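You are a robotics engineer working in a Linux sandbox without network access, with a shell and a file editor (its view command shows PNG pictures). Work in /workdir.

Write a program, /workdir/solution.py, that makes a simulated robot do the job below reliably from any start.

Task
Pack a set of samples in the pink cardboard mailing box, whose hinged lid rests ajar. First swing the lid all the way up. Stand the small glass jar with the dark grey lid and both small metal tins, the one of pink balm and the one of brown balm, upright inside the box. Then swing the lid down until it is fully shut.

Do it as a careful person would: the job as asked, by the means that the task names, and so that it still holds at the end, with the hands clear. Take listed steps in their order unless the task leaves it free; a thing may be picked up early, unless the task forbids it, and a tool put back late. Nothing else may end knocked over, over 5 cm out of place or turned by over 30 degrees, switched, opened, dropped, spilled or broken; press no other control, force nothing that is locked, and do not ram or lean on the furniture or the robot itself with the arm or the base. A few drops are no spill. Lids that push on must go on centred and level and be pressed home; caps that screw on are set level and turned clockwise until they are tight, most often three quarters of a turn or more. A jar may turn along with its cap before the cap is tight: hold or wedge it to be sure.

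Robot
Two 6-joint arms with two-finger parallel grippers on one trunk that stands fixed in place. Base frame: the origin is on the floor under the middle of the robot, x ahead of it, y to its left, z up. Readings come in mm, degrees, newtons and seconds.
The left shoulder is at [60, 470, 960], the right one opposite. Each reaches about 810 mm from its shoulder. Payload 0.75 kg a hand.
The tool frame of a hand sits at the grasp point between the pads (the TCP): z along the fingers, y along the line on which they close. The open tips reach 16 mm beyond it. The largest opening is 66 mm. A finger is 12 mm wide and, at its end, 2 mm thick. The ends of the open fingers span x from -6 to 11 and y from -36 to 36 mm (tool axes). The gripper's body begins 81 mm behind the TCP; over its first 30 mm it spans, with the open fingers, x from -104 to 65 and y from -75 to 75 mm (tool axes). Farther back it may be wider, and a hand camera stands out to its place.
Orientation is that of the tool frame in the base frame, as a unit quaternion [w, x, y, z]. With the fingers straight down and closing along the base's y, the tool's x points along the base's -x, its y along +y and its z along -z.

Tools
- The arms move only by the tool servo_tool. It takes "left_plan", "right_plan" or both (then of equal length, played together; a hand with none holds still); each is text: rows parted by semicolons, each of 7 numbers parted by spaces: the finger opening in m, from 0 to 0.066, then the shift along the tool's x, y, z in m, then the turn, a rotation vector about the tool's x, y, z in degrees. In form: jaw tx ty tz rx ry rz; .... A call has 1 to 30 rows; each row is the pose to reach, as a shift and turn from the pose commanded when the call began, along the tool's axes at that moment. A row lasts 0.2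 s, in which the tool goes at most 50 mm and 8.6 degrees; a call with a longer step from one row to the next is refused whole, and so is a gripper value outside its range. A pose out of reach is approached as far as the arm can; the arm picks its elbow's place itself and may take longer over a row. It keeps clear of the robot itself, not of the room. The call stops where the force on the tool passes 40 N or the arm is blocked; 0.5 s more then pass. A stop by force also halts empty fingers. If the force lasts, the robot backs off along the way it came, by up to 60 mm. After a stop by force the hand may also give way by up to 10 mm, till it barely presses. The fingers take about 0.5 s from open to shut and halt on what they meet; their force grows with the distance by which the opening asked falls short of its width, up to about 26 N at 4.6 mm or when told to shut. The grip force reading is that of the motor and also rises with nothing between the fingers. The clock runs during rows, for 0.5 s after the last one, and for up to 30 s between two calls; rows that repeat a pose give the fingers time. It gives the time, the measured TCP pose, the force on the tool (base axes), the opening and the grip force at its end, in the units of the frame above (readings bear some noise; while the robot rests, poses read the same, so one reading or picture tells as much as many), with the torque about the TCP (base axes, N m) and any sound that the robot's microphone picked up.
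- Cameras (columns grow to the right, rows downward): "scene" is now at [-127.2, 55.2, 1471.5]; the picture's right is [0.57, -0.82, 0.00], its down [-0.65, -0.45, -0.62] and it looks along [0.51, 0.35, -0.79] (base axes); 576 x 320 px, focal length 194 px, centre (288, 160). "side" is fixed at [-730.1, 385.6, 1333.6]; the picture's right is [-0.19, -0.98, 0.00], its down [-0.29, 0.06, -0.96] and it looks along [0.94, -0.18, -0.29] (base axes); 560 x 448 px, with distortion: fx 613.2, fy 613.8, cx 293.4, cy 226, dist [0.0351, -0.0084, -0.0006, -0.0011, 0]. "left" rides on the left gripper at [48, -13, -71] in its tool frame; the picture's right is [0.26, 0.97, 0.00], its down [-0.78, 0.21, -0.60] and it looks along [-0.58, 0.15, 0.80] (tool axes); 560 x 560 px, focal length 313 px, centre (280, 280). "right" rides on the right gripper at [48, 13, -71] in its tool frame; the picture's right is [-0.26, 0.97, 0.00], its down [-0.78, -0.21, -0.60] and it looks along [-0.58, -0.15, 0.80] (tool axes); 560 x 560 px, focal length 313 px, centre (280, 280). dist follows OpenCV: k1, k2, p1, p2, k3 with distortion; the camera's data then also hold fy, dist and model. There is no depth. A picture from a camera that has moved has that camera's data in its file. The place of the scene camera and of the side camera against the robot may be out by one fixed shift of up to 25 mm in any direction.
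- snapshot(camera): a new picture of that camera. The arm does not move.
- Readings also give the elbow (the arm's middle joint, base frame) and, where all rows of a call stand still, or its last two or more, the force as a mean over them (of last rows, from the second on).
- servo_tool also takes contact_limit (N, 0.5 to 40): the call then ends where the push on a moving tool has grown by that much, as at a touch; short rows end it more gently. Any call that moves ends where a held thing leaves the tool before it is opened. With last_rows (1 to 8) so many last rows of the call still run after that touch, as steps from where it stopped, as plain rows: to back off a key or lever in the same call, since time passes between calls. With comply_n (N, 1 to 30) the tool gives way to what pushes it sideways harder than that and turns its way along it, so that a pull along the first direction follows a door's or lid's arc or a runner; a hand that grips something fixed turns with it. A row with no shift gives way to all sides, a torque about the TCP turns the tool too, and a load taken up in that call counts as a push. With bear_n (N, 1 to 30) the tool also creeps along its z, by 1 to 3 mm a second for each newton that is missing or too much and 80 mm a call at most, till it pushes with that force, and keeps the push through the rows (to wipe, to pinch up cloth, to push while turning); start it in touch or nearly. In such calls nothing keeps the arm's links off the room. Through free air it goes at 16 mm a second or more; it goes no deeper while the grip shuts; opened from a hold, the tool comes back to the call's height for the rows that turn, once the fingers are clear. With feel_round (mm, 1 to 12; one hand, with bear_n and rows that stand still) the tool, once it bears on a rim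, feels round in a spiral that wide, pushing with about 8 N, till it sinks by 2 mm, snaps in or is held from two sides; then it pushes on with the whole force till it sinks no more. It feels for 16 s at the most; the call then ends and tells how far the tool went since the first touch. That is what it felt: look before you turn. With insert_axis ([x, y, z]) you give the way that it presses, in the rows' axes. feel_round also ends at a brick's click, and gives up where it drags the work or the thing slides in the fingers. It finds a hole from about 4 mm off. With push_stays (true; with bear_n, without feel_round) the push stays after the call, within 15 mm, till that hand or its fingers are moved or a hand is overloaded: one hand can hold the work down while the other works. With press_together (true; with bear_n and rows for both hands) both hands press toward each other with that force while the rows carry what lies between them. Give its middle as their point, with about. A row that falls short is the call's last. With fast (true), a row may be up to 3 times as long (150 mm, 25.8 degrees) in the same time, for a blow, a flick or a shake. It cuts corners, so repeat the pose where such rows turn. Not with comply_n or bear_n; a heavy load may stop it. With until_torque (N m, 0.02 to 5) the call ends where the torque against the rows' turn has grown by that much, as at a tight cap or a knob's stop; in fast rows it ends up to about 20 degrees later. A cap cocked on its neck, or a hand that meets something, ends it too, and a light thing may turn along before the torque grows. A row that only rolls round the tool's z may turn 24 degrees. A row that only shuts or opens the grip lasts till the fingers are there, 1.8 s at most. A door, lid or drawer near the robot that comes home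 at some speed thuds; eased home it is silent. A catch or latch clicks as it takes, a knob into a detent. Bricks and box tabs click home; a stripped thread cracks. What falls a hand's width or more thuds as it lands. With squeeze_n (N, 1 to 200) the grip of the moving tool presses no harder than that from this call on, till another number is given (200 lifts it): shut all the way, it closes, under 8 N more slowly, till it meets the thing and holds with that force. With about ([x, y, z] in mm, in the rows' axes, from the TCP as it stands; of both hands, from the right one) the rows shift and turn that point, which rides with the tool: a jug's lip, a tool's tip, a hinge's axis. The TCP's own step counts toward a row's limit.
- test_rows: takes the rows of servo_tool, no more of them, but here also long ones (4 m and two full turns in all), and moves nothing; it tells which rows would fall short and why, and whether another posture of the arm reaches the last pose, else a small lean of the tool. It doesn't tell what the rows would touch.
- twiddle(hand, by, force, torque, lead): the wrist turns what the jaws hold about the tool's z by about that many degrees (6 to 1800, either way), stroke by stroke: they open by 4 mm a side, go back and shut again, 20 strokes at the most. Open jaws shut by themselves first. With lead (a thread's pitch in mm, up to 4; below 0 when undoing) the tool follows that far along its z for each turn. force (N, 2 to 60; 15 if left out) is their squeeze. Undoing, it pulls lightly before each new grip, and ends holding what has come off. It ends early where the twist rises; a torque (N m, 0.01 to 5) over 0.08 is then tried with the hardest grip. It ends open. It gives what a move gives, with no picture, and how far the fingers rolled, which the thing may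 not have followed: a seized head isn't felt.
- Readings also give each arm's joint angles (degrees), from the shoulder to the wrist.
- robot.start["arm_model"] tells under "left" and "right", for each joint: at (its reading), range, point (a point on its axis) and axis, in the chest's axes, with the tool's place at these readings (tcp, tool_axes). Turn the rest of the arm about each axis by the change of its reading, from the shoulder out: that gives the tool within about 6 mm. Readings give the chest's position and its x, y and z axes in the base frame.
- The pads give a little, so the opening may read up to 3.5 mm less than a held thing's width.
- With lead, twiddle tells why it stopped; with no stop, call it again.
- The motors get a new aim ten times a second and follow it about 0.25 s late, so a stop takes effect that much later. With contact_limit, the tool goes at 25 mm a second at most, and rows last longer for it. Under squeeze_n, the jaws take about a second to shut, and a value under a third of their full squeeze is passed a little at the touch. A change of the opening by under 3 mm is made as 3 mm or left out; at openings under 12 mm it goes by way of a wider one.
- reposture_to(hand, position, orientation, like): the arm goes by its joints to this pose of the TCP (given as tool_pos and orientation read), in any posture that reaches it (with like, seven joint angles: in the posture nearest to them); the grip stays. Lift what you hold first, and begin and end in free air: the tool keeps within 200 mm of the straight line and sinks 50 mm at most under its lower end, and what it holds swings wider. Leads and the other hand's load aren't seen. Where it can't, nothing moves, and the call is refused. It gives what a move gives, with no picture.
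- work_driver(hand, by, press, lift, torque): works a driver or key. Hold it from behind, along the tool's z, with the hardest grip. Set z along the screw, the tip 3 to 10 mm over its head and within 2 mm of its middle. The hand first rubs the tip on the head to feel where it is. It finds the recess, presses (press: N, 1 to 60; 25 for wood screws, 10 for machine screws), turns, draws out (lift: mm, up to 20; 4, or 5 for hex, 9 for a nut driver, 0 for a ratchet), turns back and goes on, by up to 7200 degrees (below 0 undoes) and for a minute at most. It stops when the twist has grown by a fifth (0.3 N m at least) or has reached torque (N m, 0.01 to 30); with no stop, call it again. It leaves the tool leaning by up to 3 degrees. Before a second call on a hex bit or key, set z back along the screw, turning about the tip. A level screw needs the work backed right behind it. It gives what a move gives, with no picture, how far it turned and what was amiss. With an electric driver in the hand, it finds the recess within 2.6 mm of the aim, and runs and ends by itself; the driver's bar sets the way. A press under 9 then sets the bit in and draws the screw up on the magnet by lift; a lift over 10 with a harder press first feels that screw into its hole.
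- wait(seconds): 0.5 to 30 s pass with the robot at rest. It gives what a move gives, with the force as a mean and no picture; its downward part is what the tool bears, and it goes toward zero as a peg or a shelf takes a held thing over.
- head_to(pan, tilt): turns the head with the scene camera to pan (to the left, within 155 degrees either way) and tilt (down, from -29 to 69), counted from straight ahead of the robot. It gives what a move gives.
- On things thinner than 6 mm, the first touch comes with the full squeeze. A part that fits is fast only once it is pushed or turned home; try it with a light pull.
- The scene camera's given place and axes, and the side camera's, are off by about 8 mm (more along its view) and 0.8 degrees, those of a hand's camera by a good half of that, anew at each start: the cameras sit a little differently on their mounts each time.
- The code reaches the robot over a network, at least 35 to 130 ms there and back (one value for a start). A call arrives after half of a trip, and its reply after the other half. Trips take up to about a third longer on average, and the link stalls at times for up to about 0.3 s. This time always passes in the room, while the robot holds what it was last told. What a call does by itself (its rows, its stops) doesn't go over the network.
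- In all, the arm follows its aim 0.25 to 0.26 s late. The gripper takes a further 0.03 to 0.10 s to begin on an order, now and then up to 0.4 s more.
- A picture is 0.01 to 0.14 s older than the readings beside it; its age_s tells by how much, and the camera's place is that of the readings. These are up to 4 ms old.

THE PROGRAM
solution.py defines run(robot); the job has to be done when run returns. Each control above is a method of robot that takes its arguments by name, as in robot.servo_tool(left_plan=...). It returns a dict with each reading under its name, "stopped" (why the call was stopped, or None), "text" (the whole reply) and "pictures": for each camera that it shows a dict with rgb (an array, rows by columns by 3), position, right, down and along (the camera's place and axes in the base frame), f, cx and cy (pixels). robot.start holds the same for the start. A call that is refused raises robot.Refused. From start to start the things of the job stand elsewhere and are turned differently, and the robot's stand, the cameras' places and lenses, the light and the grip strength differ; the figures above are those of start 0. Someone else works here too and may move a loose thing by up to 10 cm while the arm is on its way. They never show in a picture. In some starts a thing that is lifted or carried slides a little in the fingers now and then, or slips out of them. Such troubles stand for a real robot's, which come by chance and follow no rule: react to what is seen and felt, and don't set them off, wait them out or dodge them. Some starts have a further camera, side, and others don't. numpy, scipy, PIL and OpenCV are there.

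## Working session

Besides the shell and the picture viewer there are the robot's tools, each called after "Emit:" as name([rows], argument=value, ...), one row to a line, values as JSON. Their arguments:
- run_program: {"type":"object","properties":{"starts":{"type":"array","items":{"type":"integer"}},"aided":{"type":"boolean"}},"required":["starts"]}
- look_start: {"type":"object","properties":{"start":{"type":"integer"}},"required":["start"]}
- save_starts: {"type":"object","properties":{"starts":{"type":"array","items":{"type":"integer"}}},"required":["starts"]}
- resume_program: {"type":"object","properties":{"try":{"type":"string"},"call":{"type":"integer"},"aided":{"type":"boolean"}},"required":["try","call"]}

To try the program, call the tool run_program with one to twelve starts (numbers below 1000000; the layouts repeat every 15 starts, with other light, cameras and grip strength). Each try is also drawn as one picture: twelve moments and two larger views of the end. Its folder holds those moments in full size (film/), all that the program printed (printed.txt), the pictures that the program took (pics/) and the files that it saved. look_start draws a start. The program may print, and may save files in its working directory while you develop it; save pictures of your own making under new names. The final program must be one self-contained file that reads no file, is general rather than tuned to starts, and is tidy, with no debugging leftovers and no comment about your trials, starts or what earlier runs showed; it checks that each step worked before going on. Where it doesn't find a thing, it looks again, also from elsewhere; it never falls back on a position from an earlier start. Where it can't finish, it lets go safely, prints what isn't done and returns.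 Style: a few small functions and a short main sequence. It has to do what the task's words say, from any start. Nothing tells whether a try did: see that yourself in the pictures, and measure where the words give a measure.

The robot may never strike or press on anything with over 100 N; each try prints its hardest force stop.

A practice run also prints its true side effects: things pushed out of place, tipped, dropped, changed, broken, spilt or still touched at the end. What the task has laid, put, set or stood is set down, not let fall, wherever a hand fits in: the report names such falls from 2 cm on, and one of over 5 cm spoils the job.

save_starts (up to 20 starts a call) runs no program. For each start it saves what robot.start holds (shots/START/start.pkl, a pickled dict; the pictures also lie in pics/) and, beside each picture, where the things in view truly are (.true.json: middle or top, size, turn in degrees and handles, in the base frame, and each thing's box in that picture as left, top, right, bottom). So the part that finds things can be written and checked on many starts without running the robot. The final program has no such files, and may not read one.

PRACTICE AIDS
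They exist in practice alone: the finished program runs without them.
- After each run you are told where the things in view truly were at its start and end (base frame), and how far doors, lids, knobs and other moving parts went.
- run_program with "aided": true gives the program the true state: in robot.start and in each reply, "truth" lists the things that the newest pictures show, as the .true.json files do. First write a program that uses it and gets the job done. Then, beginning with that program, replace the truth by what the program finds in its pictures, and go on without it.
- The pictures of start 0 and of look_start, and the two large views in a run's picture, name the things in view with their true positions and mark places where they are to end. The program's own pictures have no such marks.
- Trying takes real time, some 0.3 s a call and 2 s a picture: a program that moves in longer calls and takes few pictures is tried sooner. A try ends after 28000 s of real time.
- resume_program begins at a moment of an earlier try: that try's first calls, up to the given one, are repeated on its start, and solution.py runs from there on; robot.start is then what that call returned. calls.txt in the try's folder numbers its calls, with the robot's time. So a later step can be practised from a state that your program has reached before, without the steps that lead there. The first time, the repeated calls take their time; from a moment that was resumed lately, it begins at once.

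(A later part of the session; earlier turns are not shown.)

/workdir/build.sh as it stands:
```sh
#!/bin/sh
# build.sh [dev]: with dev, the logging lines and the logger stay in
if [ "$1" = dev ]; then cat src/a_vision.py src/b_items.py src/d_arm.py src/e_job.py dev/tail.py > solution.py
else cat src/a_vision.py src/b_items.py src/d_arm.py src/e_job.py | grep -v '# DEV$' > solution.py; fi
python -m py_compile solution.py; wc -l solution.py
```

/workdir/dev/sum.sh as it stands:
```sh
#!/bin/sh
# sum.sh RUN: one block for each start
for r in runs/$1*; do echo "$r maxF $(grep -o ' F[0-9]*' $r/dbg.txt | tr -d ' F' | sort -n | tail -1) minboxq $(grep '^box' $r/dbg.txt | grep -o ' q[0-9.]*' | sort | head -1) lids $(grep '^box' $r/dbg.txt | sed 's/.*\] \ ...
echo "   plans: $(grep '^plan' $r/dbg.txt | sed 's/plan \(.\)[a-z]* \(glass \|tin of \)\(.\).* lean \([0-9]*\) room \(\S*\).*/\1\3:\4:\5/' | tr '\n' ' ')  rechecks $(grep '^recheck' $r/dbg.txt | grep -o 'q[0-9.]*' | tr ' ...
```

View /workdir/runs/052_start378/film.png

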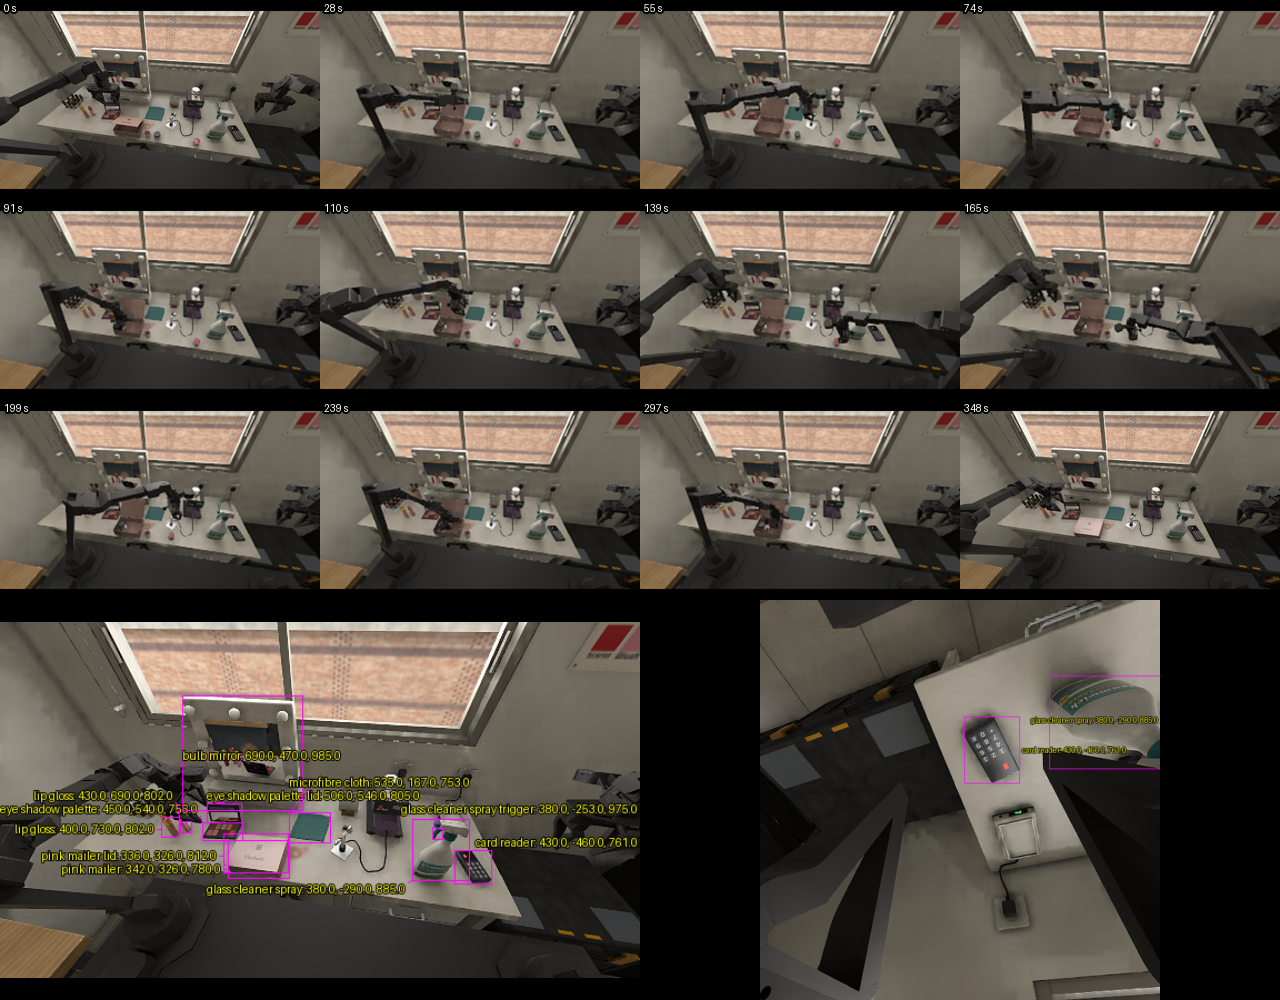

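Emit:
run_program(starts=[7,14,3], aided=true)

```text
start 7: the program ran to its end; ended at 433 s after 312 calls; force stops 0; side effects: none; picture: runs/053_start7/film.png
truly, at the start (base frame, mm): pink mailer lid middle [403.0, 330.0, 847.0], turned to 29.3 degrees (shut 0.0, open 130.0); sample jar middle [360.0, 110.0, 774.0], turned -90.0 degrees; pink mailer inside top [400.0, 330.0, 753.0], turned -90.0 degrees; balm tin middle [369.0, -122.0, 771.0], turned 26.0 degrees; balm tin middle [471.0, 109.0, 771.0], turned 86.0 degrees; airbrush air slider middle [504.0, 17.0, 864.0], slid to 0.0 (shut 0.0, open 18.0); lid middle [360.0, 110.0, 795.0], turned -90.0 degrees; airbrush middle [471.0, 25.0, 814.0], turned -120.0 degrees; glass cleaner spray trigger middle [430.0, -253.0, 975.0], turned to -0.0 degrees (shut 0.0, open 20.0); air hose middle [471.0, -89.0, 763.0]; airbrush holder middle [480.0, 20.0, 767.0], turned -120.0 degrees; airbrush compressor power switch middle [596.0, -111.0, 898.0], slid to 0.0 (shut 0.0, open 18.0); glass cleaner spray middle [430.0, -290.0, 885.0], turned -90.0 degrees; pink mailer middle [400.0, 330.0, 780.0], turned -90.0 degrees; airbrush compressor vent valve middle [643.0, -150.0, 939.0], turned to 0.0 degrees (shut 0.0, open 90.0); eye shadow palette lid middle [556.0, 546.0, 805.0], turned to 105.0 degrees (shut 0.0, open 125.0)
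truly, at the end (base frame, mm): pink mailer lid middle [389.0, 329.0, 812.0], turned to -0.0 degrees (shut 0.0, open 130.0); sample jar middle [391.0, 382.0, 777.0], turned -77.0 degrees; pink mailer inside top [395.0, 329.0, 753.0], turned -91.0 degrees; balm tin middle [395.0, 324.0, 774.0], turned 13.0 degrees; balm tin middle [395.0, 265.0, 774.0], turned 145.0 degrees; lid middle [391.0, 382.0, 798.0], turned -77.0 degrees; pink mailer middle [395.0, 329.0, 780.0], turned -91.0 degrees; eye shadow palette lid middle [556.0, 546.0, 805.0], turned to 105.0 degrees (shut 0.0, open 125.0); eye shadow palette middle [500.0, 540.0, 756.0], turned -84.0 degrees; glass cleaner spray trigger middle [430.0, -253.0, 975.0], turned to -0.0 degrees (shut 0.0, open 20.0); lip gloss middle [480.0, 690.0, 802.0], turned -90.0 degrees; lip gloss middle [450.0, 730.0, 802.0], turned -90.0 degrees; glass cleaner spray middle [430.0, -290.0, 885.0], turned -90.0 degrees; lip gloss middle [480.0, 770.0, 802.0], turned -90.0 degrees; bulb mirror middle [740.0, 470.0, 985.0], turned -90.0 degrees; card reader middle [480.0, -460.0, 761.0], turned -78.0 degrees
truly, parts that move: pink mailer lid turns from 0 (shut) to 130 (open) degrees: 29.3 at the start, -0 to 130 on the way, -0 at the end; airbrush air slider slides from 0 (shut) to 18 (open) mm: 0 at the start, 0 to 0 on the way, 0 at the end; glass cleaner spray trigger turns from 0 (shut) to 20 (open) degrees: -0 at the start, -0 to -0 on the way, -0 at the end; airbrush compressor power switch slides from 0 (shut) to 18 (open) mm: 0 at the start, 0 to 0 on the way, 0 at the end; airbrush compressor vent valve turns from 0 (shut) to 90 (open) degrees: 0 at the start, 0 to 0 on the way, 0 at the end; eye shadow palette lid turns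 from 0 (shut) to 125 (open) degrees: 105 at the start, 105 to 105 on the way, 105 at the end; bulb mirror power switch slides from 0 (shut) to 18 (open) mm: 0 at the start, 0 to 0 on the way, 0 at the end; mirror table blushers drawer slides from 0 (shut) to 330 (open) mm: 0 at the start, 0 to 0 on the way, 0 at the end
Trying again: the tin of brown balm is not where it was
Done: the samples stand in the box and its lid is shut.

start 14: the program ran to its end; ended at 421 s after 311 calls; force stops 0; side effects: none; picture: runs/053_start14/film.png
truly, at the start (base frame, mm): pink mailer lid middle [403.0, 330.0, 847.0], turned to 29.3 degrees (shut 0.0, open 130.0); sample jar middle [360.0, 110.0, 774.0], turned -90.0 degrees; pink mailer inside top [400.0, 330.0, 753.0], turned -90.0 degrees; balm tin middle [345.0, -59.0, 771.0], turned 110.0 degrees; balm tin middle [471.0, 120.0, 771.0], turned 97.0 degrees; glass cleaner spray trigger middle [430.0, -253.0, 975.0], turned to -0.0 degrees (shut 0.0, open 20.0); glass cleaner spray middle [430.0, -290.0, 885.0], turned -90.0 degrees; card reader middle [480.0, -460.0, 761.0], turned -78.0 degrees; pink mailer middle [400.0, 330.0, 780.0], turned -90.0 degrees; airbrush compressor vent valve middle [643.0, -150.0, 939.0], turned to 0.0 degrees (shut 0.0, open 90.0); card reader charger middle [730.0, -450.0, 768.0], turned -90.0 degrees; airbrush compressor power switch middle [596.0, -111.0, 898.0], slid to 0.0 (shut 0.0, open 18.0)
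truly, at the end (base frame, mm): pink mailer lid middle [402.0, 331.0, 812.0], turned to -0.0 degrees (shut 0.0, open 130.0); sample jar middle [399.0, 386.0, 777.0], turned -75.0 degrees; pink mailer inside top [408.0, 331.0, 753.0], turned -90.0 degrees; balm tin middle [403.0, 325.0, 774.0], turned -179.0 degrees; balm tin middle [425.0, 268.0, 774.0], turned 108.0 degrees; lid middle [399.0, 386.0, 798.0], turned -75.0 degrees; eye shadow palette lid middle [556.0, 546.0, 805.0], turned to 105.0 degrees (shut 0.0, open 125.0); pink mailer middle [408.0, 331.0, 780.0], turned -90.0 degrees; eye shadow palette middle [500.0, 540.0, 756.0], turned -84.0 degrees; glass cleaner spray trigger middle [430.0, -253.0, 975.0], turned to -0.0 degrees (shut 0.0, open 20.0); lip gloss middle [480.0, 690.0, 802.0], turned -90.0 degrees; lip gloss middle [450.0, 730.0, 802.0], turned -90.0 degrees; glass cleaner spray middle [430.0, -290.0, 885.0], turned -90.0 degrees; bulb mirror middle [740.0, 470.0, 985.0], turned -90.0 degrees; lip gloss middle [480.0, 770.0, 802.0], turned -90.0 degrees; card reader middle [480.0, -460.0, 761.0], turned -78.0 degrees
truly, parts that move: pink mailer lid turns from 0 (shut) to 130 (open) degrees: 29.3 at the start, -0 to 130 on the way, -0 at the end; glass cleaner spray trigger turns from 0 (shut) to 20 (open) degrees: -0 at the start, -0 to -0 on the way, -0 at the end; airbrush compressor vent valve turns from 0 (shut) to 90 (open) degrees: 0 at the start, 0 to 0 on the way, 0 at the end; airbrush compressor power switch slides from 0 (shut) to 18 (open) mm: 0 at the start, 0 to 0 on the way, 0 at the end; eye shadow palette lid turns from 0 (shut) to 125 (open) degrees: 105 at the start, 105 to 105 on the way, 105 at the end; bulb mirror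 power switch slides from 0 (shut) to 18 (open) mm: 0 at the start, 0 to 0 on the way, 0 at the end; airbrush air slider slides from 0 (shut) to 18 (open) mm: 0 at the start, 0 to 0 on the way, 0 at the end; mirror table blushers drawer slides from 0 (shut) to 330 (open) mm: 0 at the start, 0 to 0 on the way, 0 at the end
Trying again: the tin of pink balm is not where it was
Done: the samples stand in the box and its lid is shut.

start 3: the program ran to its end; ended at 318 s after 229 calls; force stops 0; side effects: none; picture: runs/053_start3/film.png
truly, at the start (base frame, mm): pink mailer lid middle [353.0, 330.0, 847.0], turned to 29.3 degrees (shut 0.0, open 130.0); sample jar middle [310.0, 110.0, 774.0], turned -90.0 degrees; pink mailer inside top [350.0, 330.0, 753.0], turned -90.0 degrees; balm tin middle [303.0, -160.0, 771.0], turned -17.0 degrees; balm tin middle [310.0, 182.0, 771.0], turned 83.0 degrees; glass cleaner spray trigger middle [380.0, -253.0, 975.0], turned to -0.0 degrees (shut 0.0, open 20.0); glass cleaner spray middle [380.0, -290.0, 885.0], turned -90.0 degrees; card reader middle [430.0, -460.0, 761.0], turned -78.0 degrees; eye shadow palette lid middle [506.0, 546.0, 805.0], turned to 105.0 degrees (shut 0.0, open 125.0); pink mailer middle [350.0, 330.0, 780.0], turned -90.0 degrees; eye shadow palette middle [450.0, 540.0, 756.0], turned -84.0 degrees; airbrush compressor vent valve middle [593.0, -150.0, 939.0], turned to 0.0 degrees (shut 0.0, open 90.0); card reader charger middle [680.0, -450.0, 768.0], turned -90.0 degrees; lip gloss middle [430.0, 690.0, 802.0], turned -90.0 degrees; lip gloss middle [400.0, 730.0, 802.0], turned -90.0 degrees; airbrush compressor power switch middle [546.0, -111.0, 898.0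], slid to 0.0 (shut 0.0, open 18.0)
truly, at the end (base frame, mm): pink mailer lid middle [344.0, 326.0, 812.0], turned to -0.0 degrees (shut 0.0, open 130.0); sample jar middle [346.0, 378.0, 777.0], turned -103.0 degrees; pink mailer inside top [350.0, 326.0, 753.0], turned -89.0 degrees; balm tin middle [358.0, 323.0, 774.0], turned -38.0 degrees; balm tin middle [360.0, 263.0, 774.0], turned 82.0 degrees; lid middle [346.0, 378.0, 798.0], turned -103.0 degrees; glass cleaner spray trigger middle [380.0, -253.0, 975.0], turned to -0.0 degrees (shut 0.0, open 20.0); pink mailer middle [350.0, 326.0, 780.0], turned -89.0 degrees; eye shadow palette lid middle [506.0, 546.0, 805.0], turned to 105.0 degrees (shut 0.0, open 125.0); eye shadow palette middle [450.0, 540.0, 756.0], turned -84.0 degrees; lip gloss middle [430.0, 690.0, 802.0], turned -90.0 degrees; glass cleaner spray middle [380.0, -290.0, 885.0], turned -90.0 degrees; lip gloss middle [400.0, 730.0, 802.0], turned -90.0 degrees; card reader middle [430.0, -460.0, 761.0], turned -78.0 degrees; bulb mirror middle [690.0, 470.0, 985.0], turned -90.0 degrees; lip gloss middle [430.0, 770.0, 802.0], turned -90.0 degrees
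truly, parts that move: pink mailer lid turns from 0 (shut) to 130 (open) degrees: 29.3 at the start, -0 to 130 on the way, -0 at the end; glass cleaner spray trigger turns from 0 (shut) to 20 (open) degrees: -0 at the start, -0 to -0 on the way, -0 at the end; eye shadow palette lid turns from 0 (shut) to 125 (open) degrees: 105 at the start, 105 to 105 on the way, 105 at the end; airbrush compressor vent valve turns from 0 (shut) to 90 (open) degrees: 0 at the start, 0 to 0 on the way, 0 at the end; airbrush compressor power switch slides from 0 (shut) to 18 (open) mm: 0 at the start, 0 to 0 on the way, 0 at the end; bulb mirror power switch slides from 0 (shut) to 18 (open) mm: 0 at the start, 0 to 0 on the way, 0 at the end; airbrush air slider slides from 0 (shut) to 18 (open) mm: 0 at the start, 0 to 0 on the way, 0 at the end; mirror table blushers drawer slides from 0 (shut) to 330 (open) mm: 0 at the start, 0 to 0 on the way, 0 at the end
Done: the samples stand in the box and its lid is shut.
```

```bash
cd /workdir && sh dev/sum.sh 053; for r in runs/053_*; do grep '^plan\|^pick 140\|None$\|PRINT' $r/dbg.txt | cut -c1-90; echo; done
```

```text
runs/053_start14 maxF 29 minboxq  q0.94 lids 30.0 130.5 130.8 130.6 130.6 130.5 130.8 130.7 130.4 0.9 
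   plans: lj:0:26 plan right tin of pink balm none; room 24 rp:45:26 lp:0:27 lp:0:5 lb:25:7 lb:0:26   rechecks q0.82 q0.99 q0.83 q0.77  1 none
runs/053_start3 maxF 32 minboxq  q0.97 lids 29.7 130.8 131.1 130.9 131.2 131.2 130.9 -0.2 
   plans: lj:0:30 rp:0:74 lp:8:26 lb:0:18   rechecks q0.86 q0.98 q0.95 q0.98  0 none
runs/053_start7 maxF 29 minboxq  q0.96 lids 29.4 130.8 130.2 130.2 129.9 130.2 130.3 130.2 130.6 0.5 
   plans: lj:0:24 rp:0:43 lp:15:29 lb:25:20 lb:0:28 lb:0:24   rechecks q0.84 q0.99 q0.93 q0.97  1 none
plan left glass jar lean 0 room 26 [ 0. 56.  3.]
pick 140 [ 1.9  0.7 -6.3]
plan right tin of pink balm none; room 24
plan right tin of pink balm lean 45 room 26 [ -32.3 -217.1    0.7]
pick 140 [13.7  9.1 -6.2]
plan left tin of pink balm lean 0 room 27 [ 0. -4.  3.]
pick 140 [ 1.8 13.6 -2.5]
pick 68 None
PRINT Trying again: the tin of pink balm is not where it was
plan left tin of pink balm lean 0 room 5 [ 0. -4.  3.]
pick 140 [ 1.5 12.3 -1.1]
plan left tin of brown balm lean 25 room 7 [ -13.4 -224.3    0.8]
pick 140 [12.  16.1 -7.7]
plan left tin of brown balm lean 0 room 26 [  0. -61.   3.]
pick 140 [ 2.  10.4 -3.8]
PRINT Done: the samples stand in the box and its lid is shut.

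plan left glass jar lean 0 room 30 [-0. 56.  3.]
pick 140 [ -0.9 -11.8  -1.5]
plan right tin of pink balm lean 0 room 74 [ -50.8 -318.6    4.7]
pick 140 [-24.3 -16.1  10. ]
plan left tin of pink balm lean 8 room 26 [ 0. -4.  3.]
pick 140 [ -5.  -10.3   0.4]
plan left tin of brown balm lean 0 room 18 [  0. -61.   3.]
pick 140 [  1.2 -10.7  -1.9]
PRINT Done: the samples stand in the box and its lid is shut.

plan left glass jar lean 0 room 24 [ 0. 56.  3.]
pick 140 [ 4.1  1.5 -3.9]
plan right tin of pink balm lean 0 room 43 [ -34.3 -364.9    0.8]
pick 140 [20.   9.4 -0.3]
plan left tin of pink balm lean 15 room 29 [ 0. -4.  3.]
pick 140 [6.5 3.8 1.1]
plan left tin of brown balm lean 25 room 20 [ -29.3 -219.7    1.4]
pick 140 [ 7.1 11.9  3.3]
plan left tin of brown balm lean 0 room 28 [  0. -61.   3.]
pick 140 [ 2.2  4.2 -0.6]
pick 68 None
PRINT Trying again: the tin of brown balm is not where it was
plan left tin of brown balm lean 0 room 24 [ -0. -61.   3.]
pick 140 [ 2.4  7.3 -0.3]
PRINT Done: the samples stand in the box and its lid is shut.
```

```bash
cd /workdir && ./build.sh && awk 'length>120' solution.py; grep -n 'dbg\|DEV\|SEEN\|open(' solution.py; cp solution.py dev/sol_054.py; mkdir -p dev/src_054; cp src/*.py dev/src_054/; diff dev/sol_050.py solution.py
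```

```text
1052 solution.py
8a9
> from itertools import product
357c358
<     x, quality, count = fit_edges(view, image, model, [*guess, 0, 0], [20, 20, 12, 1, 1], reaches, 0.08)
---
>     x, quality, count = fit_edges(view, image, model, [*guess, 0, 0], [20, 20, 12, 1.5, 1.5], reaches, 0.08)
361c362
< def find_sample(view, thing, near, span, least=0.8):
---
> def find_sample(view, thing, near, span, least=0.8, rises=(0,)):
364c365
<     tops = near + np.stack(np.meshgrid(ticks, ticks, [0]), -1).reshape(-1, 1, 3)
---
>     tops = near + np.stack(np.meshgrid(ticks, ticks, rises), -1).reshape(-1, 1, 3)
595a597
> LEANS = (0, 8, 15, 25, 35), (45,)           # of a grip: the usual ones, and the last resort
835,836c837,838
< def pick(arm, thing, top, axes, obstacles):
<     """Closes in on the sample, looking again at each step, and grips it. Returns where it stood."""
---
> def pick(arm, thing, top, doubt, axes, obstacles):
>     """Closes in on the sample within doubt of top, looking at each step, and grips it. Returns where it stood."""
839c841
<     for back, span in ((140, 28), (68, 16), (24, 10)):
---
>     for back, span in ((140, doubt), (68, 16), (24, 10)):
842c844
<         seen = find_sample(view, thing, top, span, least=0.65)
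---
>         seen = find_sample(view, thing, top, span, 0.65, range(-12, 13, 3))
881c883
< def plan_move(arm, scene, thing, packed, least_room):
---
> def plan_move(arm, leans, scene, thing, packed, least_room):
886c888
<     axes, lean, room = choose_pose(arm, foot, (0, 8, 15, 25, 35, 45), box.yaw, OPEN, obstacles)
---
>     axes, lean, room = choose_pose(arm, foot, leans, box.yaw, OPEN, obstacles)
898,899c900,902
<     obstacles = scene.obstacles(but=thing)
<     stood = pick(arm, thing, scene.tops[thing], grip_axes, obstacles)
---
>     top, obstacles = scene.tops[thing], scene.obstacles(but=thing)
>     doubt = max(28, 0.09 * np.linalg.norm(top - scene.box.foot))       # the survey is less sure far from the box
>     stood = pick(arm, thing, top, doubt, grip_axes, obstacles)
919,920c922,923
<     for arm in arms:
<         plan = plan_move(arm, scene, thing, packed, least_room)
---
>     for leans, arm in product(LEANS, arms):
>         plan = plan_move(arm, leans, scene, thing, packed, least_room)
```

Emit:
run_program(starts=[365,366,367,368,369,371,372,373,374,376,377,393])

```text
start 365: the program ran to its end; ended at 263 s after 180 calls; force stops 0; side effects: none; picture: runs/054_start365/film.png
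truly, at the start (base frame, mm): pink mailer lid middle [403.0, 330.0, 847.0], turned to 29.3 degrees (shut 0.0, open 130.0); sample jar middle [360.0, 110.0, 774.0], turned -90.0 degrees; pink mailer inside top [400.0, 330.0, 753.0], turned -90.0 degrees; balm tin middle [346.0, -13.0, 771.0], turned 103.0 degrees; balm tin middle [469.0, 188.0, 771.0], turned 164.0 degrees; glass cleaner spray trigger middle [430.0, -253.0, 975.0], turned to -0.0 degrees (shut 0.0, open 20.0); glass cleaner spray middle [430.0, -290.0, 885.0], turned -90.0 degrees; card reader middle [480.0, -460.0, 761.0], turned -78.0 degrees; pink mailer middle [400.0, 330.0, 780.0], turned -90.0 degrees; airbrush compressor vent valve middle [643.0, -150.0, 939.0], turned to 0.0 degrees (shut 0.0, open 90.0); card reader charger middle [730.0, -450.0, 768.0], turned -90.0 degrees; airbrush compressor power switch middle [596.0, -111.0, 898.0], slid to 0.0 (shut 0.0, open 18.0); lid middle [360.0, 110.0, 795.0], turned -90.0 degrees
truly, at the end (base frame, mm): pink mailer lid middle [394.0, 328.0, 812.0], turned to -0.0 degrees (shut 0.0, open 130.0); sample jar middle [398.0, 381.0, 777.0], turned -91.0 degrees; balm tin middle [401.0, 324.0, 774.0], turned 104.0 degrees; balm tin middle [401.0, 266.0, 774.0], turned -16.0 degrees; lid middle [398.0, 381.0, 798.0], turned -91.0 degrees; pink mailer middle [400.0, 328.0, 780.0], turned -91.0 degrees; eye shadow palette lid middle [556.0, 546.0, 805.0], turned to 105.0 degrees (shut 0.0, open 125.0); glass cleaner spray trigger middle [430.0, -253.0, 975.0], turned to -0.0 degrees (shut 0.0, open 20.0); eye shadow palette middle [500.0, 540.0, 756.0], turned -84.0 degrees; lip gloss middle [480.0, 690.0, 802.0], turned -90.0 degrees; glass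 cleaner spray middle [430.0, -290.0, 885.0], turned -90.0 degrees; lip gloss middle [450.0, 730.0, 802.0], turned -90.0 degrees; bulb mirror middle [740.0, 470.0, 985.0], turned -90.0 degrees; lip gloss middle [480.0, 770.0, 802.0], turned -90.0 degrees; card reader middle [480.0, -460.0, 761.0], turned -78.0 degrees; microfibre cloth middle [585.0, 167.0, 753.0], its own corners [[512.0, 246.0, 754.0], [508.0, 99.0, 753.0], [655.0, 91.0, 755.0], [659.0, 238.0, 754.0]], 100% lying open
truly, parts that move: pink mailer lid turns from 0 (shut) to 130 (open) degrees: 29.3 at the start, -0 to 130 on the way, -0 at the end; glass cleaner spray trigger turns from 0 (shut) to 20 (open) degrees: -0 at the start, -0 to -0 on the way, -0 at the end; airbrush compressor vent valve turns from 0 (shut) to 90 (open) degrees: 0 at the start, 0 to 0 on the way, 0 at the end; airbrush compressor power switch slides from 0 (shut) to 18 (open) mm: 0 at the start, 0 to 0 on the way, 0 at the end; eye shadow palette lid turns from 0 (shut) to 125 (open) degrees: 105 at the start, 105 to 105 on the way, 105 at the end; bulb mirror power switch slides from 0 (shut) to 18 (open) mm: 0 at the start, 0 to 0 on the way, 0 at the end; airbrush air slider slides from 0 (shut) to 18 (open) mm: 0 at the start, 0 to 0 on the way, 0 at the end; mirror table blushers drawer slides from 0 (shut) to 330 (open) mm: 0 at the start, 0 to 0 on the way, 0 at the end
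Done: the samples stand in the box and its lid is shut.

start 366: the program ran to its end; ended at 360 s after 259 calls; force stops 0; side effects: none; picture: runs/054_start366/film.png
truly, at the start (base frame, mm): pink mailer lid middle [403.0, 330.0, 847.0], turned to 29.3 degrees (shut 0.0, open 130.0); sample jar middle [360.0, 110.0, 774.0], turned -90.0 degrees; pink mailer inside top [400.0, 330.0, 753.0], turned -90.0 degrees; balm tin middle [356.0, -103.0, 771.0], turned 154.0 degrees; balm tin middle [448.0, 192.0, 771.0], turned -180.0 degrees; glass cleaner spray trigger middle [430.0, -253.0, 975.0], turned to -0.0 degrees (shut 0.0, open 20.0); glass cleaner spray middle [430.0, -290.0, 885.0], turned -90.0 degrees; card reader middle [480.0, -460.0, 761.0], turned -78.0 degrees; pink mailer middle [400.0, 330.0, 780.0], turned -90.0 degrees; airbrush compressor vent valve middle [643.0, -150.0, 939.0], turned to 0.0 degrees (shut 0.0, open 90.0); card reader charger middle [730.0, -450.0, 768.0], turned -90.0 degrees; eye shadow palette lid middle [556.0, 546.0, 805.0], turned to 105.0 degrees (shut 0.0, open 125.0); airbrush compressor power switch middle [596.0, -111.0, 898.0], slid to 0.0 (shut 0.0, open 18.0); eye shadow palette middle [500.0, 540.0, 756.0], turned -84.0 degrees; lid middle [360.0, 110.0, 795.0], turned -90.0 degrees
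truly, at the end (base frame, mm): pink mailer lid middle [388.0, 321.0, 812.0], turned to -0.0 degrees (shut 0.0, open 130.0); sample jar middle [395.0, 376.0, 777.0], turned -91.0 degrees; balm tin middle [396.0, 315.0, 774.0], turned -148.0 degrees; balm tin middle [394.0, 259.0, 774.0], turned 174.0 degrees; lid middle [395.0, 376.0, 798.0], turned -91.0 degrees; pink mailer middle [394.0, 322.0, 780.0], turned -89.0 degrees; glass cleaner spray trigger middle [430.0, -253.0, 975.0], turned to -0.0 degrees (shut 0.0, open 20.0); eye shadow palette lid middle [556.0, 546.0, 805.0], turned to 105.0 degrees (shut 0.0, open 125.0); eye shadow palette middle [500.0, 540.0, 756.0], turned -84.0 degrees; lip gloss middle [480.0, 690.0, 802.0], turned -90.0 degrees; glass cleaner spray middle [430.0, -290.0, 885.0], turned -90.0 degrees; lip gloss middle [450.0, 730.0, 802.0], turned -90.0 degrees; card reader middle [480.0, -460.0, 761.0], turned -78.0 degrees; lip gloss middle [480.0, 770.0, 802.0], turned -90.0 degrees; bulb mirror middle [740.0, 470.0, 985.0], turned -90.0 degrees; bulb mirror power switch middle [666.0, 619.0, 800.0], slid to 0.0 (shut 0.0, open 18.0)
truly, parts that move: pink mailer lid turns from 0 (shut) to 130 (open) degrees: 29.3 at the start, -0 to 130 on the way, -0 at the end; glass cleaner spray trigger turns from 0 (shut) to 20 (open) degrees: -0 at the start, -0 to -0 on the way, -0 at the end; airbrush compressor vent valve turns from 0 (shut) to 90 (open) degrees: 0 at the start, 0 to 0 on the way, 0 at the end; eye shadow palette lid turns from 0 (shut) to 125 (open) degrees: 105 at the start, 105 to 105 on the way, 105 at the end; airbrush compressor power switch slides from 0 (shut) to 18 (open) mm: 0 at the start, 0 to 0 on the way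, 0 at the end; bulb mirror power switch slides from 0 (shut) to 18 (open) mm: 0 at the start, 0 to 0 on the way, 0 at the end; airbrush air slider slides from 0 (shut) to 18 (open) mm: 0 at the start, 0 to 0 on the way, 0 at the end; mirror table blushers drawer slides from 0 (shut) to 330 (open) mm: 0 at the start, 0 to 0 on the way, 0 at the end
Trying again: the tin of brown balm is not where it was
Done: the samples stand in the box and its lid is shut.

start 367: the program ran to its end; ended at 352 s after 259 calls; force stops 0; side effects: none; picture: runs/054_start367/film.png
truly, at the start (base frame, mm): pink mailer lid middle [403.0, 330.0, 847.0], turned to 29.3 degrees (shut 0.0, open 130.0); sample jar middle [360.0, 110.0, 774.0], turned -90.0 degrees; pink mailer inside top [400.0, 330.0, 753.0], turned -90.0 degrees; balm tin middle [369.0, -122.0, 771.0], turned 26.0 degrees; balm tin middle [471.0, 109.0, 771.0], turned 86.0 degrees; glass cleaner spray trigger middle [430.0, -253.0, 975.0], turned to -0.0 degrees (shut 0.0, open 20.0); glass cleaner spray middle [430.0, -290.0, 885.0], turned -90.0 degrees; card reader middle [480.0, -460.0, 761.0], turned -78.0 degrees; pink mailer middle [400.0, 330.0, 780.0], turned -90.0 degrees; airbrush compressor vent valve middle [643.0, -150.0, 939.0], turned to 0.0 degrees (shut 0.0, open 90.0); card reader charger middle [730.0, -450.0, 768.0], turned -90.0 degrees; airbrush compressor power switch middle [596.0, -111.0, 898.0], slid to 0.0 (shut 0.0, open 18.0)
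truly, at the end (base frame, mm): pink mailer lid middle [389.0, 329.0, 812.0], turned to -0.0 degrees (shut 0.0, open 130.0); sample jar middle [390.0, 384.0, 777.0], turned -90.0 degrees; pink mailer inside top [395.0, 329.0, 753.0], turned -90.0 degrees; balm tin middle [395.0, 324.0, 774.0], turned 80.0 degrees; balm tin middle [390.0, 269.0, 774.0], turned 55.0 degrees; lid middle [390.0, 384.0, 798.0], turned -90.0 degrees; pink mailer middle [395.0, 329.0, 780.0], turned -90.0 degrees; eye shadow palette lid middle [556.0, 546.0, 805.0], turned to 105.0 degrees (shut 0.0, open 125.0); glass cleaner spray trigger middle [430.0, -253.0, 975.0], turned to -0.0 degrees (shut 0.0, open 20.0); eye shadow palette middle [500.0, 540.0, 756.0], turned -84.0 degrees; lip gloss middle [480.0, 690.0, 802.0], turned -90.0 degrees; glass cleaner spray middle [430.0, -290.0, 885.0], turned -90.0 degrees; lip gloss middle [450.0, 730.0, 802.0], turned -90.0 degrees; lip gloss middle [480.0, 770.0, 802.0], turned -90.0 degrees; bulb mirror middle [740.0, 470.0, 985.0], turned -90.0 degrees; card reader middle [480.0, -460.0, 761.0], turned -78.0 degrees
truly, parts that move: pink mailer lid turns from 0 (shut) to 130 (open) degrees: 29.3 at the start, -0 to 130 on the way, -0 at the end; glass cleaner spray trigger turns from 0 (shut) to 20 (open) degrees: -0 at the start, -0 to -0 on the way, -0 at the end; airbrush compressor vent valve turns from 0 (shut) to 90 (open) degrees: 0 at the start, 0 to 0 on the way, 0 at the end; airbrush compressor power switch slides from 0 (shut) to 18 (open) mm: 0 at the start, 0 to 0 on the way, 0 at the end; eye shadow palette lid turns from 0 (shut) to 125 (open) degrees: 105 at the start, 105 to 105 on the way, 105 at the end; bulb mirror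 power switch slides from 0 (shut) to 18 (open) mm: 0 at the start, 0 to 0 on the way, 0 at the end; airbrush air slider slides from 0 (shut) to 18 (open) mm: 0 at the start, 0 to 0 on the way, 0 at the end; mirror table blushers drawer slides from 0 (shut) to 330 (open) mm: 0 at the start, 0 to 0 on the way, 0 at the end
Trying again: the tin of pink balm is not where it was
Done: the samples stand in the box and its lid is shut.

start 368: the program ran to its end; ended at 313 s after 226 calls; force stops 0; side effects: none; picture: runs/054_start368/film.png
truly, at the start (base frame, mm): pink mailer lid middle [403.0, 330.0, 847.0], turned to 29.3 degrees (shut 0.0, open 130.0); sample jar middle [360.0, 110.0, 774.0], turned -90.0 degrees; pink mailer inside top [400.0, 330.0, 753.0], turned -90.0 degrees; balm tin middle [367.0, -54.0, 771.0], turned 166.0 degrees; balm tin middle [442.0, 151.0, 771.0], turned -166.0 degrees; glass cleaner spray trigger middle [430.0, -253.0, 975.0], turned to -0.0 degrees (shut 0.0, open 20.0); glass cleaner spray middle [430.0, -290.0, 885.0], turned -90.0 degrees; card reader middle [480.0, -460.0, 761.0], turned -78.0 degrees; pink mailer middle [400.0, 330.0, 780.0], turned -90.0 degrees; lid middle [360.0, 110.0, 795.0], turned -90.0 degrees; airbrush compressor vent valve middle [643.0, -150.0, 939.0], turned to 0.0 degrees (shut 0.0, open 90.0); eye shadow palette lid middle [556.0, 546.0, 805.0], turned to 105.0 degrees (shut 0.0, open 125.0); eye shadow palette middle [500.0, 540.0, 756.0], turned -84.0 degrees; card reader charger middle [730.0, -450.0, 768.0], turned -90.0 degrees; airbrush compressor power switch middle [596.0, -111.0, 898.0], slid to 0.0 (shut 0.0, open 18.0)
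truly, at the end (base frame, mm): pink mailer lid middle [409.0, 329.0, 812.0], turned to -0.0 degrees (shut 0.0, open 130.0); sample jar middle [414.0, 384.0, 777.0], turned -61.0 degrees; balm tin middle [415.0, 325.0, 774.0], turned -176.0 degrees; balm tin middle [418.0, 266.0, 774.0], turned 175.0 degrees; lid middle [414.0, 384.0, 798.0], turned -61.0 degrees; eye shadow palette lid middle [556.0, 546.0, 805.0], turned to 105.0 degrees (shut 0.0, open 125.0); pink mailer middle [415.0, 329.0, 780.0], turned -90.0 degrees; eye shadow palette middle [500.0, 540.0, 756.0], turned -84.0 degrees; glass cleaner spray trigger middle [430.0, -253.0, 975.0], turned to -0.0 degrees (shut 0.0, open 20.0); lip gloss middle [480.0, 690.0, 802.0], turned -90.0 degrees; lip gloss middle [450.0, 730.0, 802.0], turned -90.0 degrees; glass cleaner spray middle [430.0, -290.0, 885.0], turned -90.0 degrees; bulb mirror middle [740.0, 470.0, 985.0], turned -90.0 degrees; lip gloss middle [480.0, 770.0, 802.0], turned -90.0 degrees; card reader middle [480.0, -460.0, 761.0], turned -78.0 degrees; microfibre cloth middle [585.0, 167.0, 753.0], its own corners [[512.0, 246.0, 754.0], [508.0, 99.0, 753.0], [655.0, 91.0, 755.0], [659.0, 238.0, 754.0]], 100% lying open
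truly, parts that move: pink mailer lid turns from 0 (shut) to 130 (open) degrees: 29.3 at the start, -0 to 130 on the way, -0 at the end; glass cleaner spray trigger turns from 0 (shut) to 20 (open) degrees: -0 at the start, -0 to -0 on the way, -0 at the end; airbrush compressor vent valve turns from 0 (shut) to 90 (open) degrees: 0 at the start, 0 to 0 on the way, 0 at the end; eye shadow palette lid turns from 0 (shut) to 125 (open) degrees: 105 at the start, 105 to 105 on the way, 105 at the end; airbrush compressor power switch slides from 0 (shut) to 18 (open) mm: 0 at the start, 0 to 0 on the way, 0 at the end; bulb mirror power switch slides from 0 (shut) to 18 (open) mm: 0 at the start, 0 to 0 on the way, 0 at the end; airbrush air slider slides from 0 (shut) to 18 (open) mm: 0 at the start, 0 to 0 on the way, 0 at the end; mirror table blushers drawer slides from 0 (shut) to 330 (open) mm: 0 at the start, 0 to 0 on the way, 0 at the end
Done: the samples stand in the box and its lid is shut.

start 369: the program ran to its end; ended at 447 s after 313 calls; force stops 0; side effects: none; picture: runs/054_start369/film.png
truly, at the start (base frame, mm): pink mailer lid middle [453.0, 330.0, 847.0], turned to 29.3 degrees (shut 0.0, open 130.0); sample jar middle [410.0, 110.0, 774.0], turned -90.0 degrees; pink mailer inside top [450.0, 330.0, 753.0], turned -90.0 degrees; balm tin middle [410.0, -30.0, 771.0], turned -90.0 degrees; balm tin middle [497.0, 191.0, 771.0], turned 66.0 degrees; lid middle [410.0, 110.0, 795.0], turned -90.0 degrees; airbrush air slider middle [554.0, 17.0, 864.0], slid to 0.0 (shut 0.0, open 18.0); airbrush middle [521.0, 25.0, 814.0], turned -120.0 degrees; pink mailer middle [450.0, 330.0, 780.0], turned -90.0 degrees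; air hose middle [521.0, -89.0, 763.0]; airbrush holder middle [530.0, 20.0, 767.0], turned -120.0 degrees; airbrush compressor power switch middle [646.0, -111.0, 898.0], slid to 0.0 (shut 0.0, open 18.0); glass cleaner spray middle [480.0, -290.0, 885.0], turned -90.0 degrees; eye shadow palette middle [550.0, 540.0, 756.0], turned -84.0 degrees; eye shadow palette lid middle [606.0, 546.0, 805.0], turned to 105.0 degrees (shut 0.0, open 125.0); airbrush compressor vent valve middle [693.0, -150.0, 939.0], turned to 0.0 degrees (shut 0.0, open 90.0)
truly, at the end (base frame, mm): pink mailer lid middle [435.0, 329.0, 812.0], turned to -0.0 degrees (shut 0.0, open 130.0); sample jar middle [441.0, 386.0, 777.0], turned -108.0 degrees; balm tin middle [438.0, 266.0, 774.0], turned -168.0 degrees; balm tin middle [441.0, 324.0, 774.0], turned -107.0 degrees; lid middle [441.0, 386.0, 798.0], turned -108.0 degrees; pink mailer middle [441.0, 329.0, 780.0], turned -91.0 degrees; eye shadow palette lid middle [606.0, 546.0, 805.0], turned to 105.0 degrees (shut 0.0, open 125.0); eye shadow palette middle [550.0, 540.0, 756.0], turned -84.0 degrees; lip gloss middle [530.0, 690.0, 802.0], turned -90.0 degrees; glass cleaner spray trigger middle [480.0, -253.0, 975.0], turned to -0.0 degrees (shut 0.0, open 20.0); lip gloss middle [500.0, 730.0, 802.0], turned -90.0 degrees; glass cleaner spray middle [480.0, -290.0, 885.0], turned -90.0 degrees; lip gloss middle [530.0, 770.0, 802.0], turned -90.0 degrees; bulb mirror middle [790.0, 470.0, 985.0], turned -90.0 degrees; bulb mirror power switch middle [716.0, 619.0, 800.0], slid to 0.0 (shut 0.0, open 18.0); card reader middle [530.0, -460.0, 761.0], turned -78.0 degrees
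truly, parts that move: pink mailer lid turns from 0 (shut) to 130 (open) degrees: 29.3 at the start, -0 to 130 on the way, -0 at the end; airbrush air slider slides from 0 (shut) to 18 (open) mm: 0 at the start, 0 to 0 on the way, 0 at the end; airbrush compressor power switch slides from 0 (shut) to 18 (open) mm: 0 at the start, 0 to 0 on the way, 0 at the end; eye shadow palette lid turns from 0 (shut) to 125 (open) degrees: 105 at the start, 105 to 105 on the way, 105 at the end; airbrush compressor vent valve turns from 0 (shut) to 90 (open) degrees: 0 at the start, 0 to 0 on the way, 0 at the end; bulb mirror power switch slides from 0 (shut) to 18 (open) mm: 0 at the start, 0 to 0 on the way, 0 at the end; glass cleaner spray trigger turns from 0 (shut) to 20 (open) degrees: -0 at the start, -0 to -0 on the way, -0 at the end; mirror table blushers drawer slides from 0 (shut) to 330 (open) mm: 0 at the start, 0 to 0 on the way, 0 at the end
Trying again: the left arm was stopped: stopped in row 8 (left hand): the held thing left the tool; the commanded pose is now the measured one
Trying again: the left arm was stopped: stopped in row 8 (left hand): the held thing left the tool; the commanded pose is now the measured one
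Trying again: the left arm was stopped: stopped in row 9 (left hand): the held thing left the tool; the commanded pose is now the measured one
Done: the samples stand in the box and its lid is shut.

start 371: the program ran to its end; ended at 293 s after 205 calls; force stops 0; side effects: none; picture: runs/054_start371/film.png
truly, at the start (base frame, mm): pink mailer lid middle [403.0, 330.0, 847.0], turned to 29.3 degrees (shut 0.0, open 130.0); sample jar middle [360.0, 110.0, 774.0], turned -90.0 degrees; pink mailer inside top [400.0, 330.0, 753.0], turned -90.0 degrees; balm tin middle [379.0, 46.0, 771.0], turned -1.0 degrees; balm tin middle [442.0, 183.0, 771.0], turned -64.0 degrees; glass cleaner spray trigger middle [430.0, -253.0, 975.0], turned to -0.0 degrees (shut 0.0, open 20.0); glass cleaner spray middle [430.0, -290.0, 885.0], turned -90.0 degrees; card reader middle [480.0, -460.0, 761.0], turned -78.0 degrees; pink mailer middle [400.0, 330.0, 780.0], turned -90.0 degrees; airbrush compressor vent valve middle [643.0, -150.0, 939.0], turned to 0.0 degrees (shut 0.0, open 90.0); lid middle [360.0, 110.0, 795.0], turned -90.0 degrees; card reader charger middle [730.0, -450.0, 768.0], turned -90.0 degrees; airbrush compressor power switch middle [596.0, -111.0, 898.0], slid to 0.0 (shut 0.0, open 18.0); eye shadow palette lid middle [556.0, 546.0, 805.0], turned to 105.0 degrees (shut 0.0, open 125.0)
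truly, at the end (base frame, mm): pink mailer lid middle [400.0, 329.0, 812.0], turned to -0.0 degrees (shut 0.0, open 130.0); sample jar middle [396.0, 382.0, 777.0], turned -77.0 degrees; balm tin middle [400.0, 325.0, 774.0], turned -135.0 degrees; balm tin middle [400.0, 268.0, 774.0], turned -43.0 degrees; lid middle [396.0, 382.0, 798.0], turned -77.0 degrees; eye shadow palette lid middle [556.0, 546.0, 805.0], turned to 105.0 degrees (shut 0.0, open 125.0); pink mailer middle [406.0, 329.0, 780.0], turned -90.0 degrees; eye shadow palette middle [500.0, 540.0, 756.0], turned -84.0 degrees; glass cleaner spray trigger middle [430.0, -253.0, 975.0], turned to -0.0 degrees (shut 0.0, open 20.0); lip gloss middle [480.0, 690.0, 802.0], turned -90.0 degrees; lip gloss middle [450.0, 730.0, 802.0], turned -90.0 degrees; glass cleaner spray middle [430.0, -290.0, 885.0], turned -90.0 degrees; bulb mirror middle [740.0, 470.0, 985.0], turned -90.0 degrees; lip gloss middle [480.0, 770.0, 802.0], turned -90.0 degrees; card reader middle [480.0, -460.0, 761.0], turned -78.0 degrees; microfibre cloth middle [585.0, 167.0, 753.0], its own corners [[512.0, 246.0, 754.0], [508.0, 99.0, 753.0], [655.0, 91.0, 755.0], [659.0, 238.0, 754.0]], 100% lying open
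truly, parts that move: pink mailer lid turns from 0 (shut) to 130 (open) degrees: 29.3 at the start, -0 to 130 on the way, -0 at the end; glass cleaner spray trigger turns from 0 (shut) to 20 (open) degrees: -0 at the start, -0 to -0 on the way, -0 at the end; airbrush compressor vent valve turns from 0 (shut) to 90 (open) degrees: 0 at the start, 0 to 0 on the way, 0 at the end; airbrush compressor power switch slides from 0 (shut) to 18 (open) mm: 0 at the start, 0 to 0 on the way, 0 at the end; eye shadow palette lid turns from 0 (shut) to 125 (open) degrees: 105 at the start, 105 to 105 on the way, 105 at the end; bulb mirror power switch slides from 0 (shut) to 18 (open) mm: 0 at the start, 0 to 0 on the way, 0 at the end; airbrush air slider slides from 0 (shut) to 18 (open) mm: 0 at the start, 0 to 0 on the way, 0 at the end
Trying again: the tin of brown balm is not where it was
Done: the samples stand in the box and its lid is shut.

start 372: the program ran to its end; ended at 268 s after 176 calls; force stops 0; side effects: none; picture: runs/054_start372/film.png
truly, at the start (base frame, mm): pink mailer lid middle [403.0, 330.0, 847.0], turned to 29.3 degrees (shut 0.0, open 130.0); sample jar middle [360.0, 110.0, 774.0], turned -90.0 degrees; pink mailer inside top [400.0, 330.0, 753.0], turned -90.0 degrees; balm tin middle [342.0, 4.0, 771.0], turned -95.0 degrees; balm tin middle [470.0, 191.0, 771.0], turned 101.0 degrees; glass cleaner spray trigger middle [430.0, -253.0, 975.0], turned to -0.0 degrees (shut 0.0, open 20.0); glass cleaner spray middle [430.0, -290.0, 885.0], turned -90.0 degrees; card reader middle [480.0, -460.0, 761.0], turned -78.0 degrees; pink mailer middle [400.0, 330.0, 780.0], turned -90.0 degrees; eye shadow palette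 lid middle [556.0, 546.0, 805.0], turned to 105.0 degrees (shut 0.0, open 125.0); eye shadow palette middle [500.0, 540.0, 756.0], turned -84.0 degrees; airbrush compressor vent valve middle [643.0, -150.0, 939.0], turned to 0.0 degrees (shut 0.0, open 90.0); card reader charger middle [730.0, -450.0, 768.0], turned -90.0 degrees; airbrush compressor power switch middle [596.0, -111.0, 898.0], slid to 0.0 (shut 0.0, open 18.0); lip gloss middle [480.0, 690.0, 802.0], turned -90.0 degrees; lid middle [360.0, 110.0, 795.0], turned -90.0 degrees
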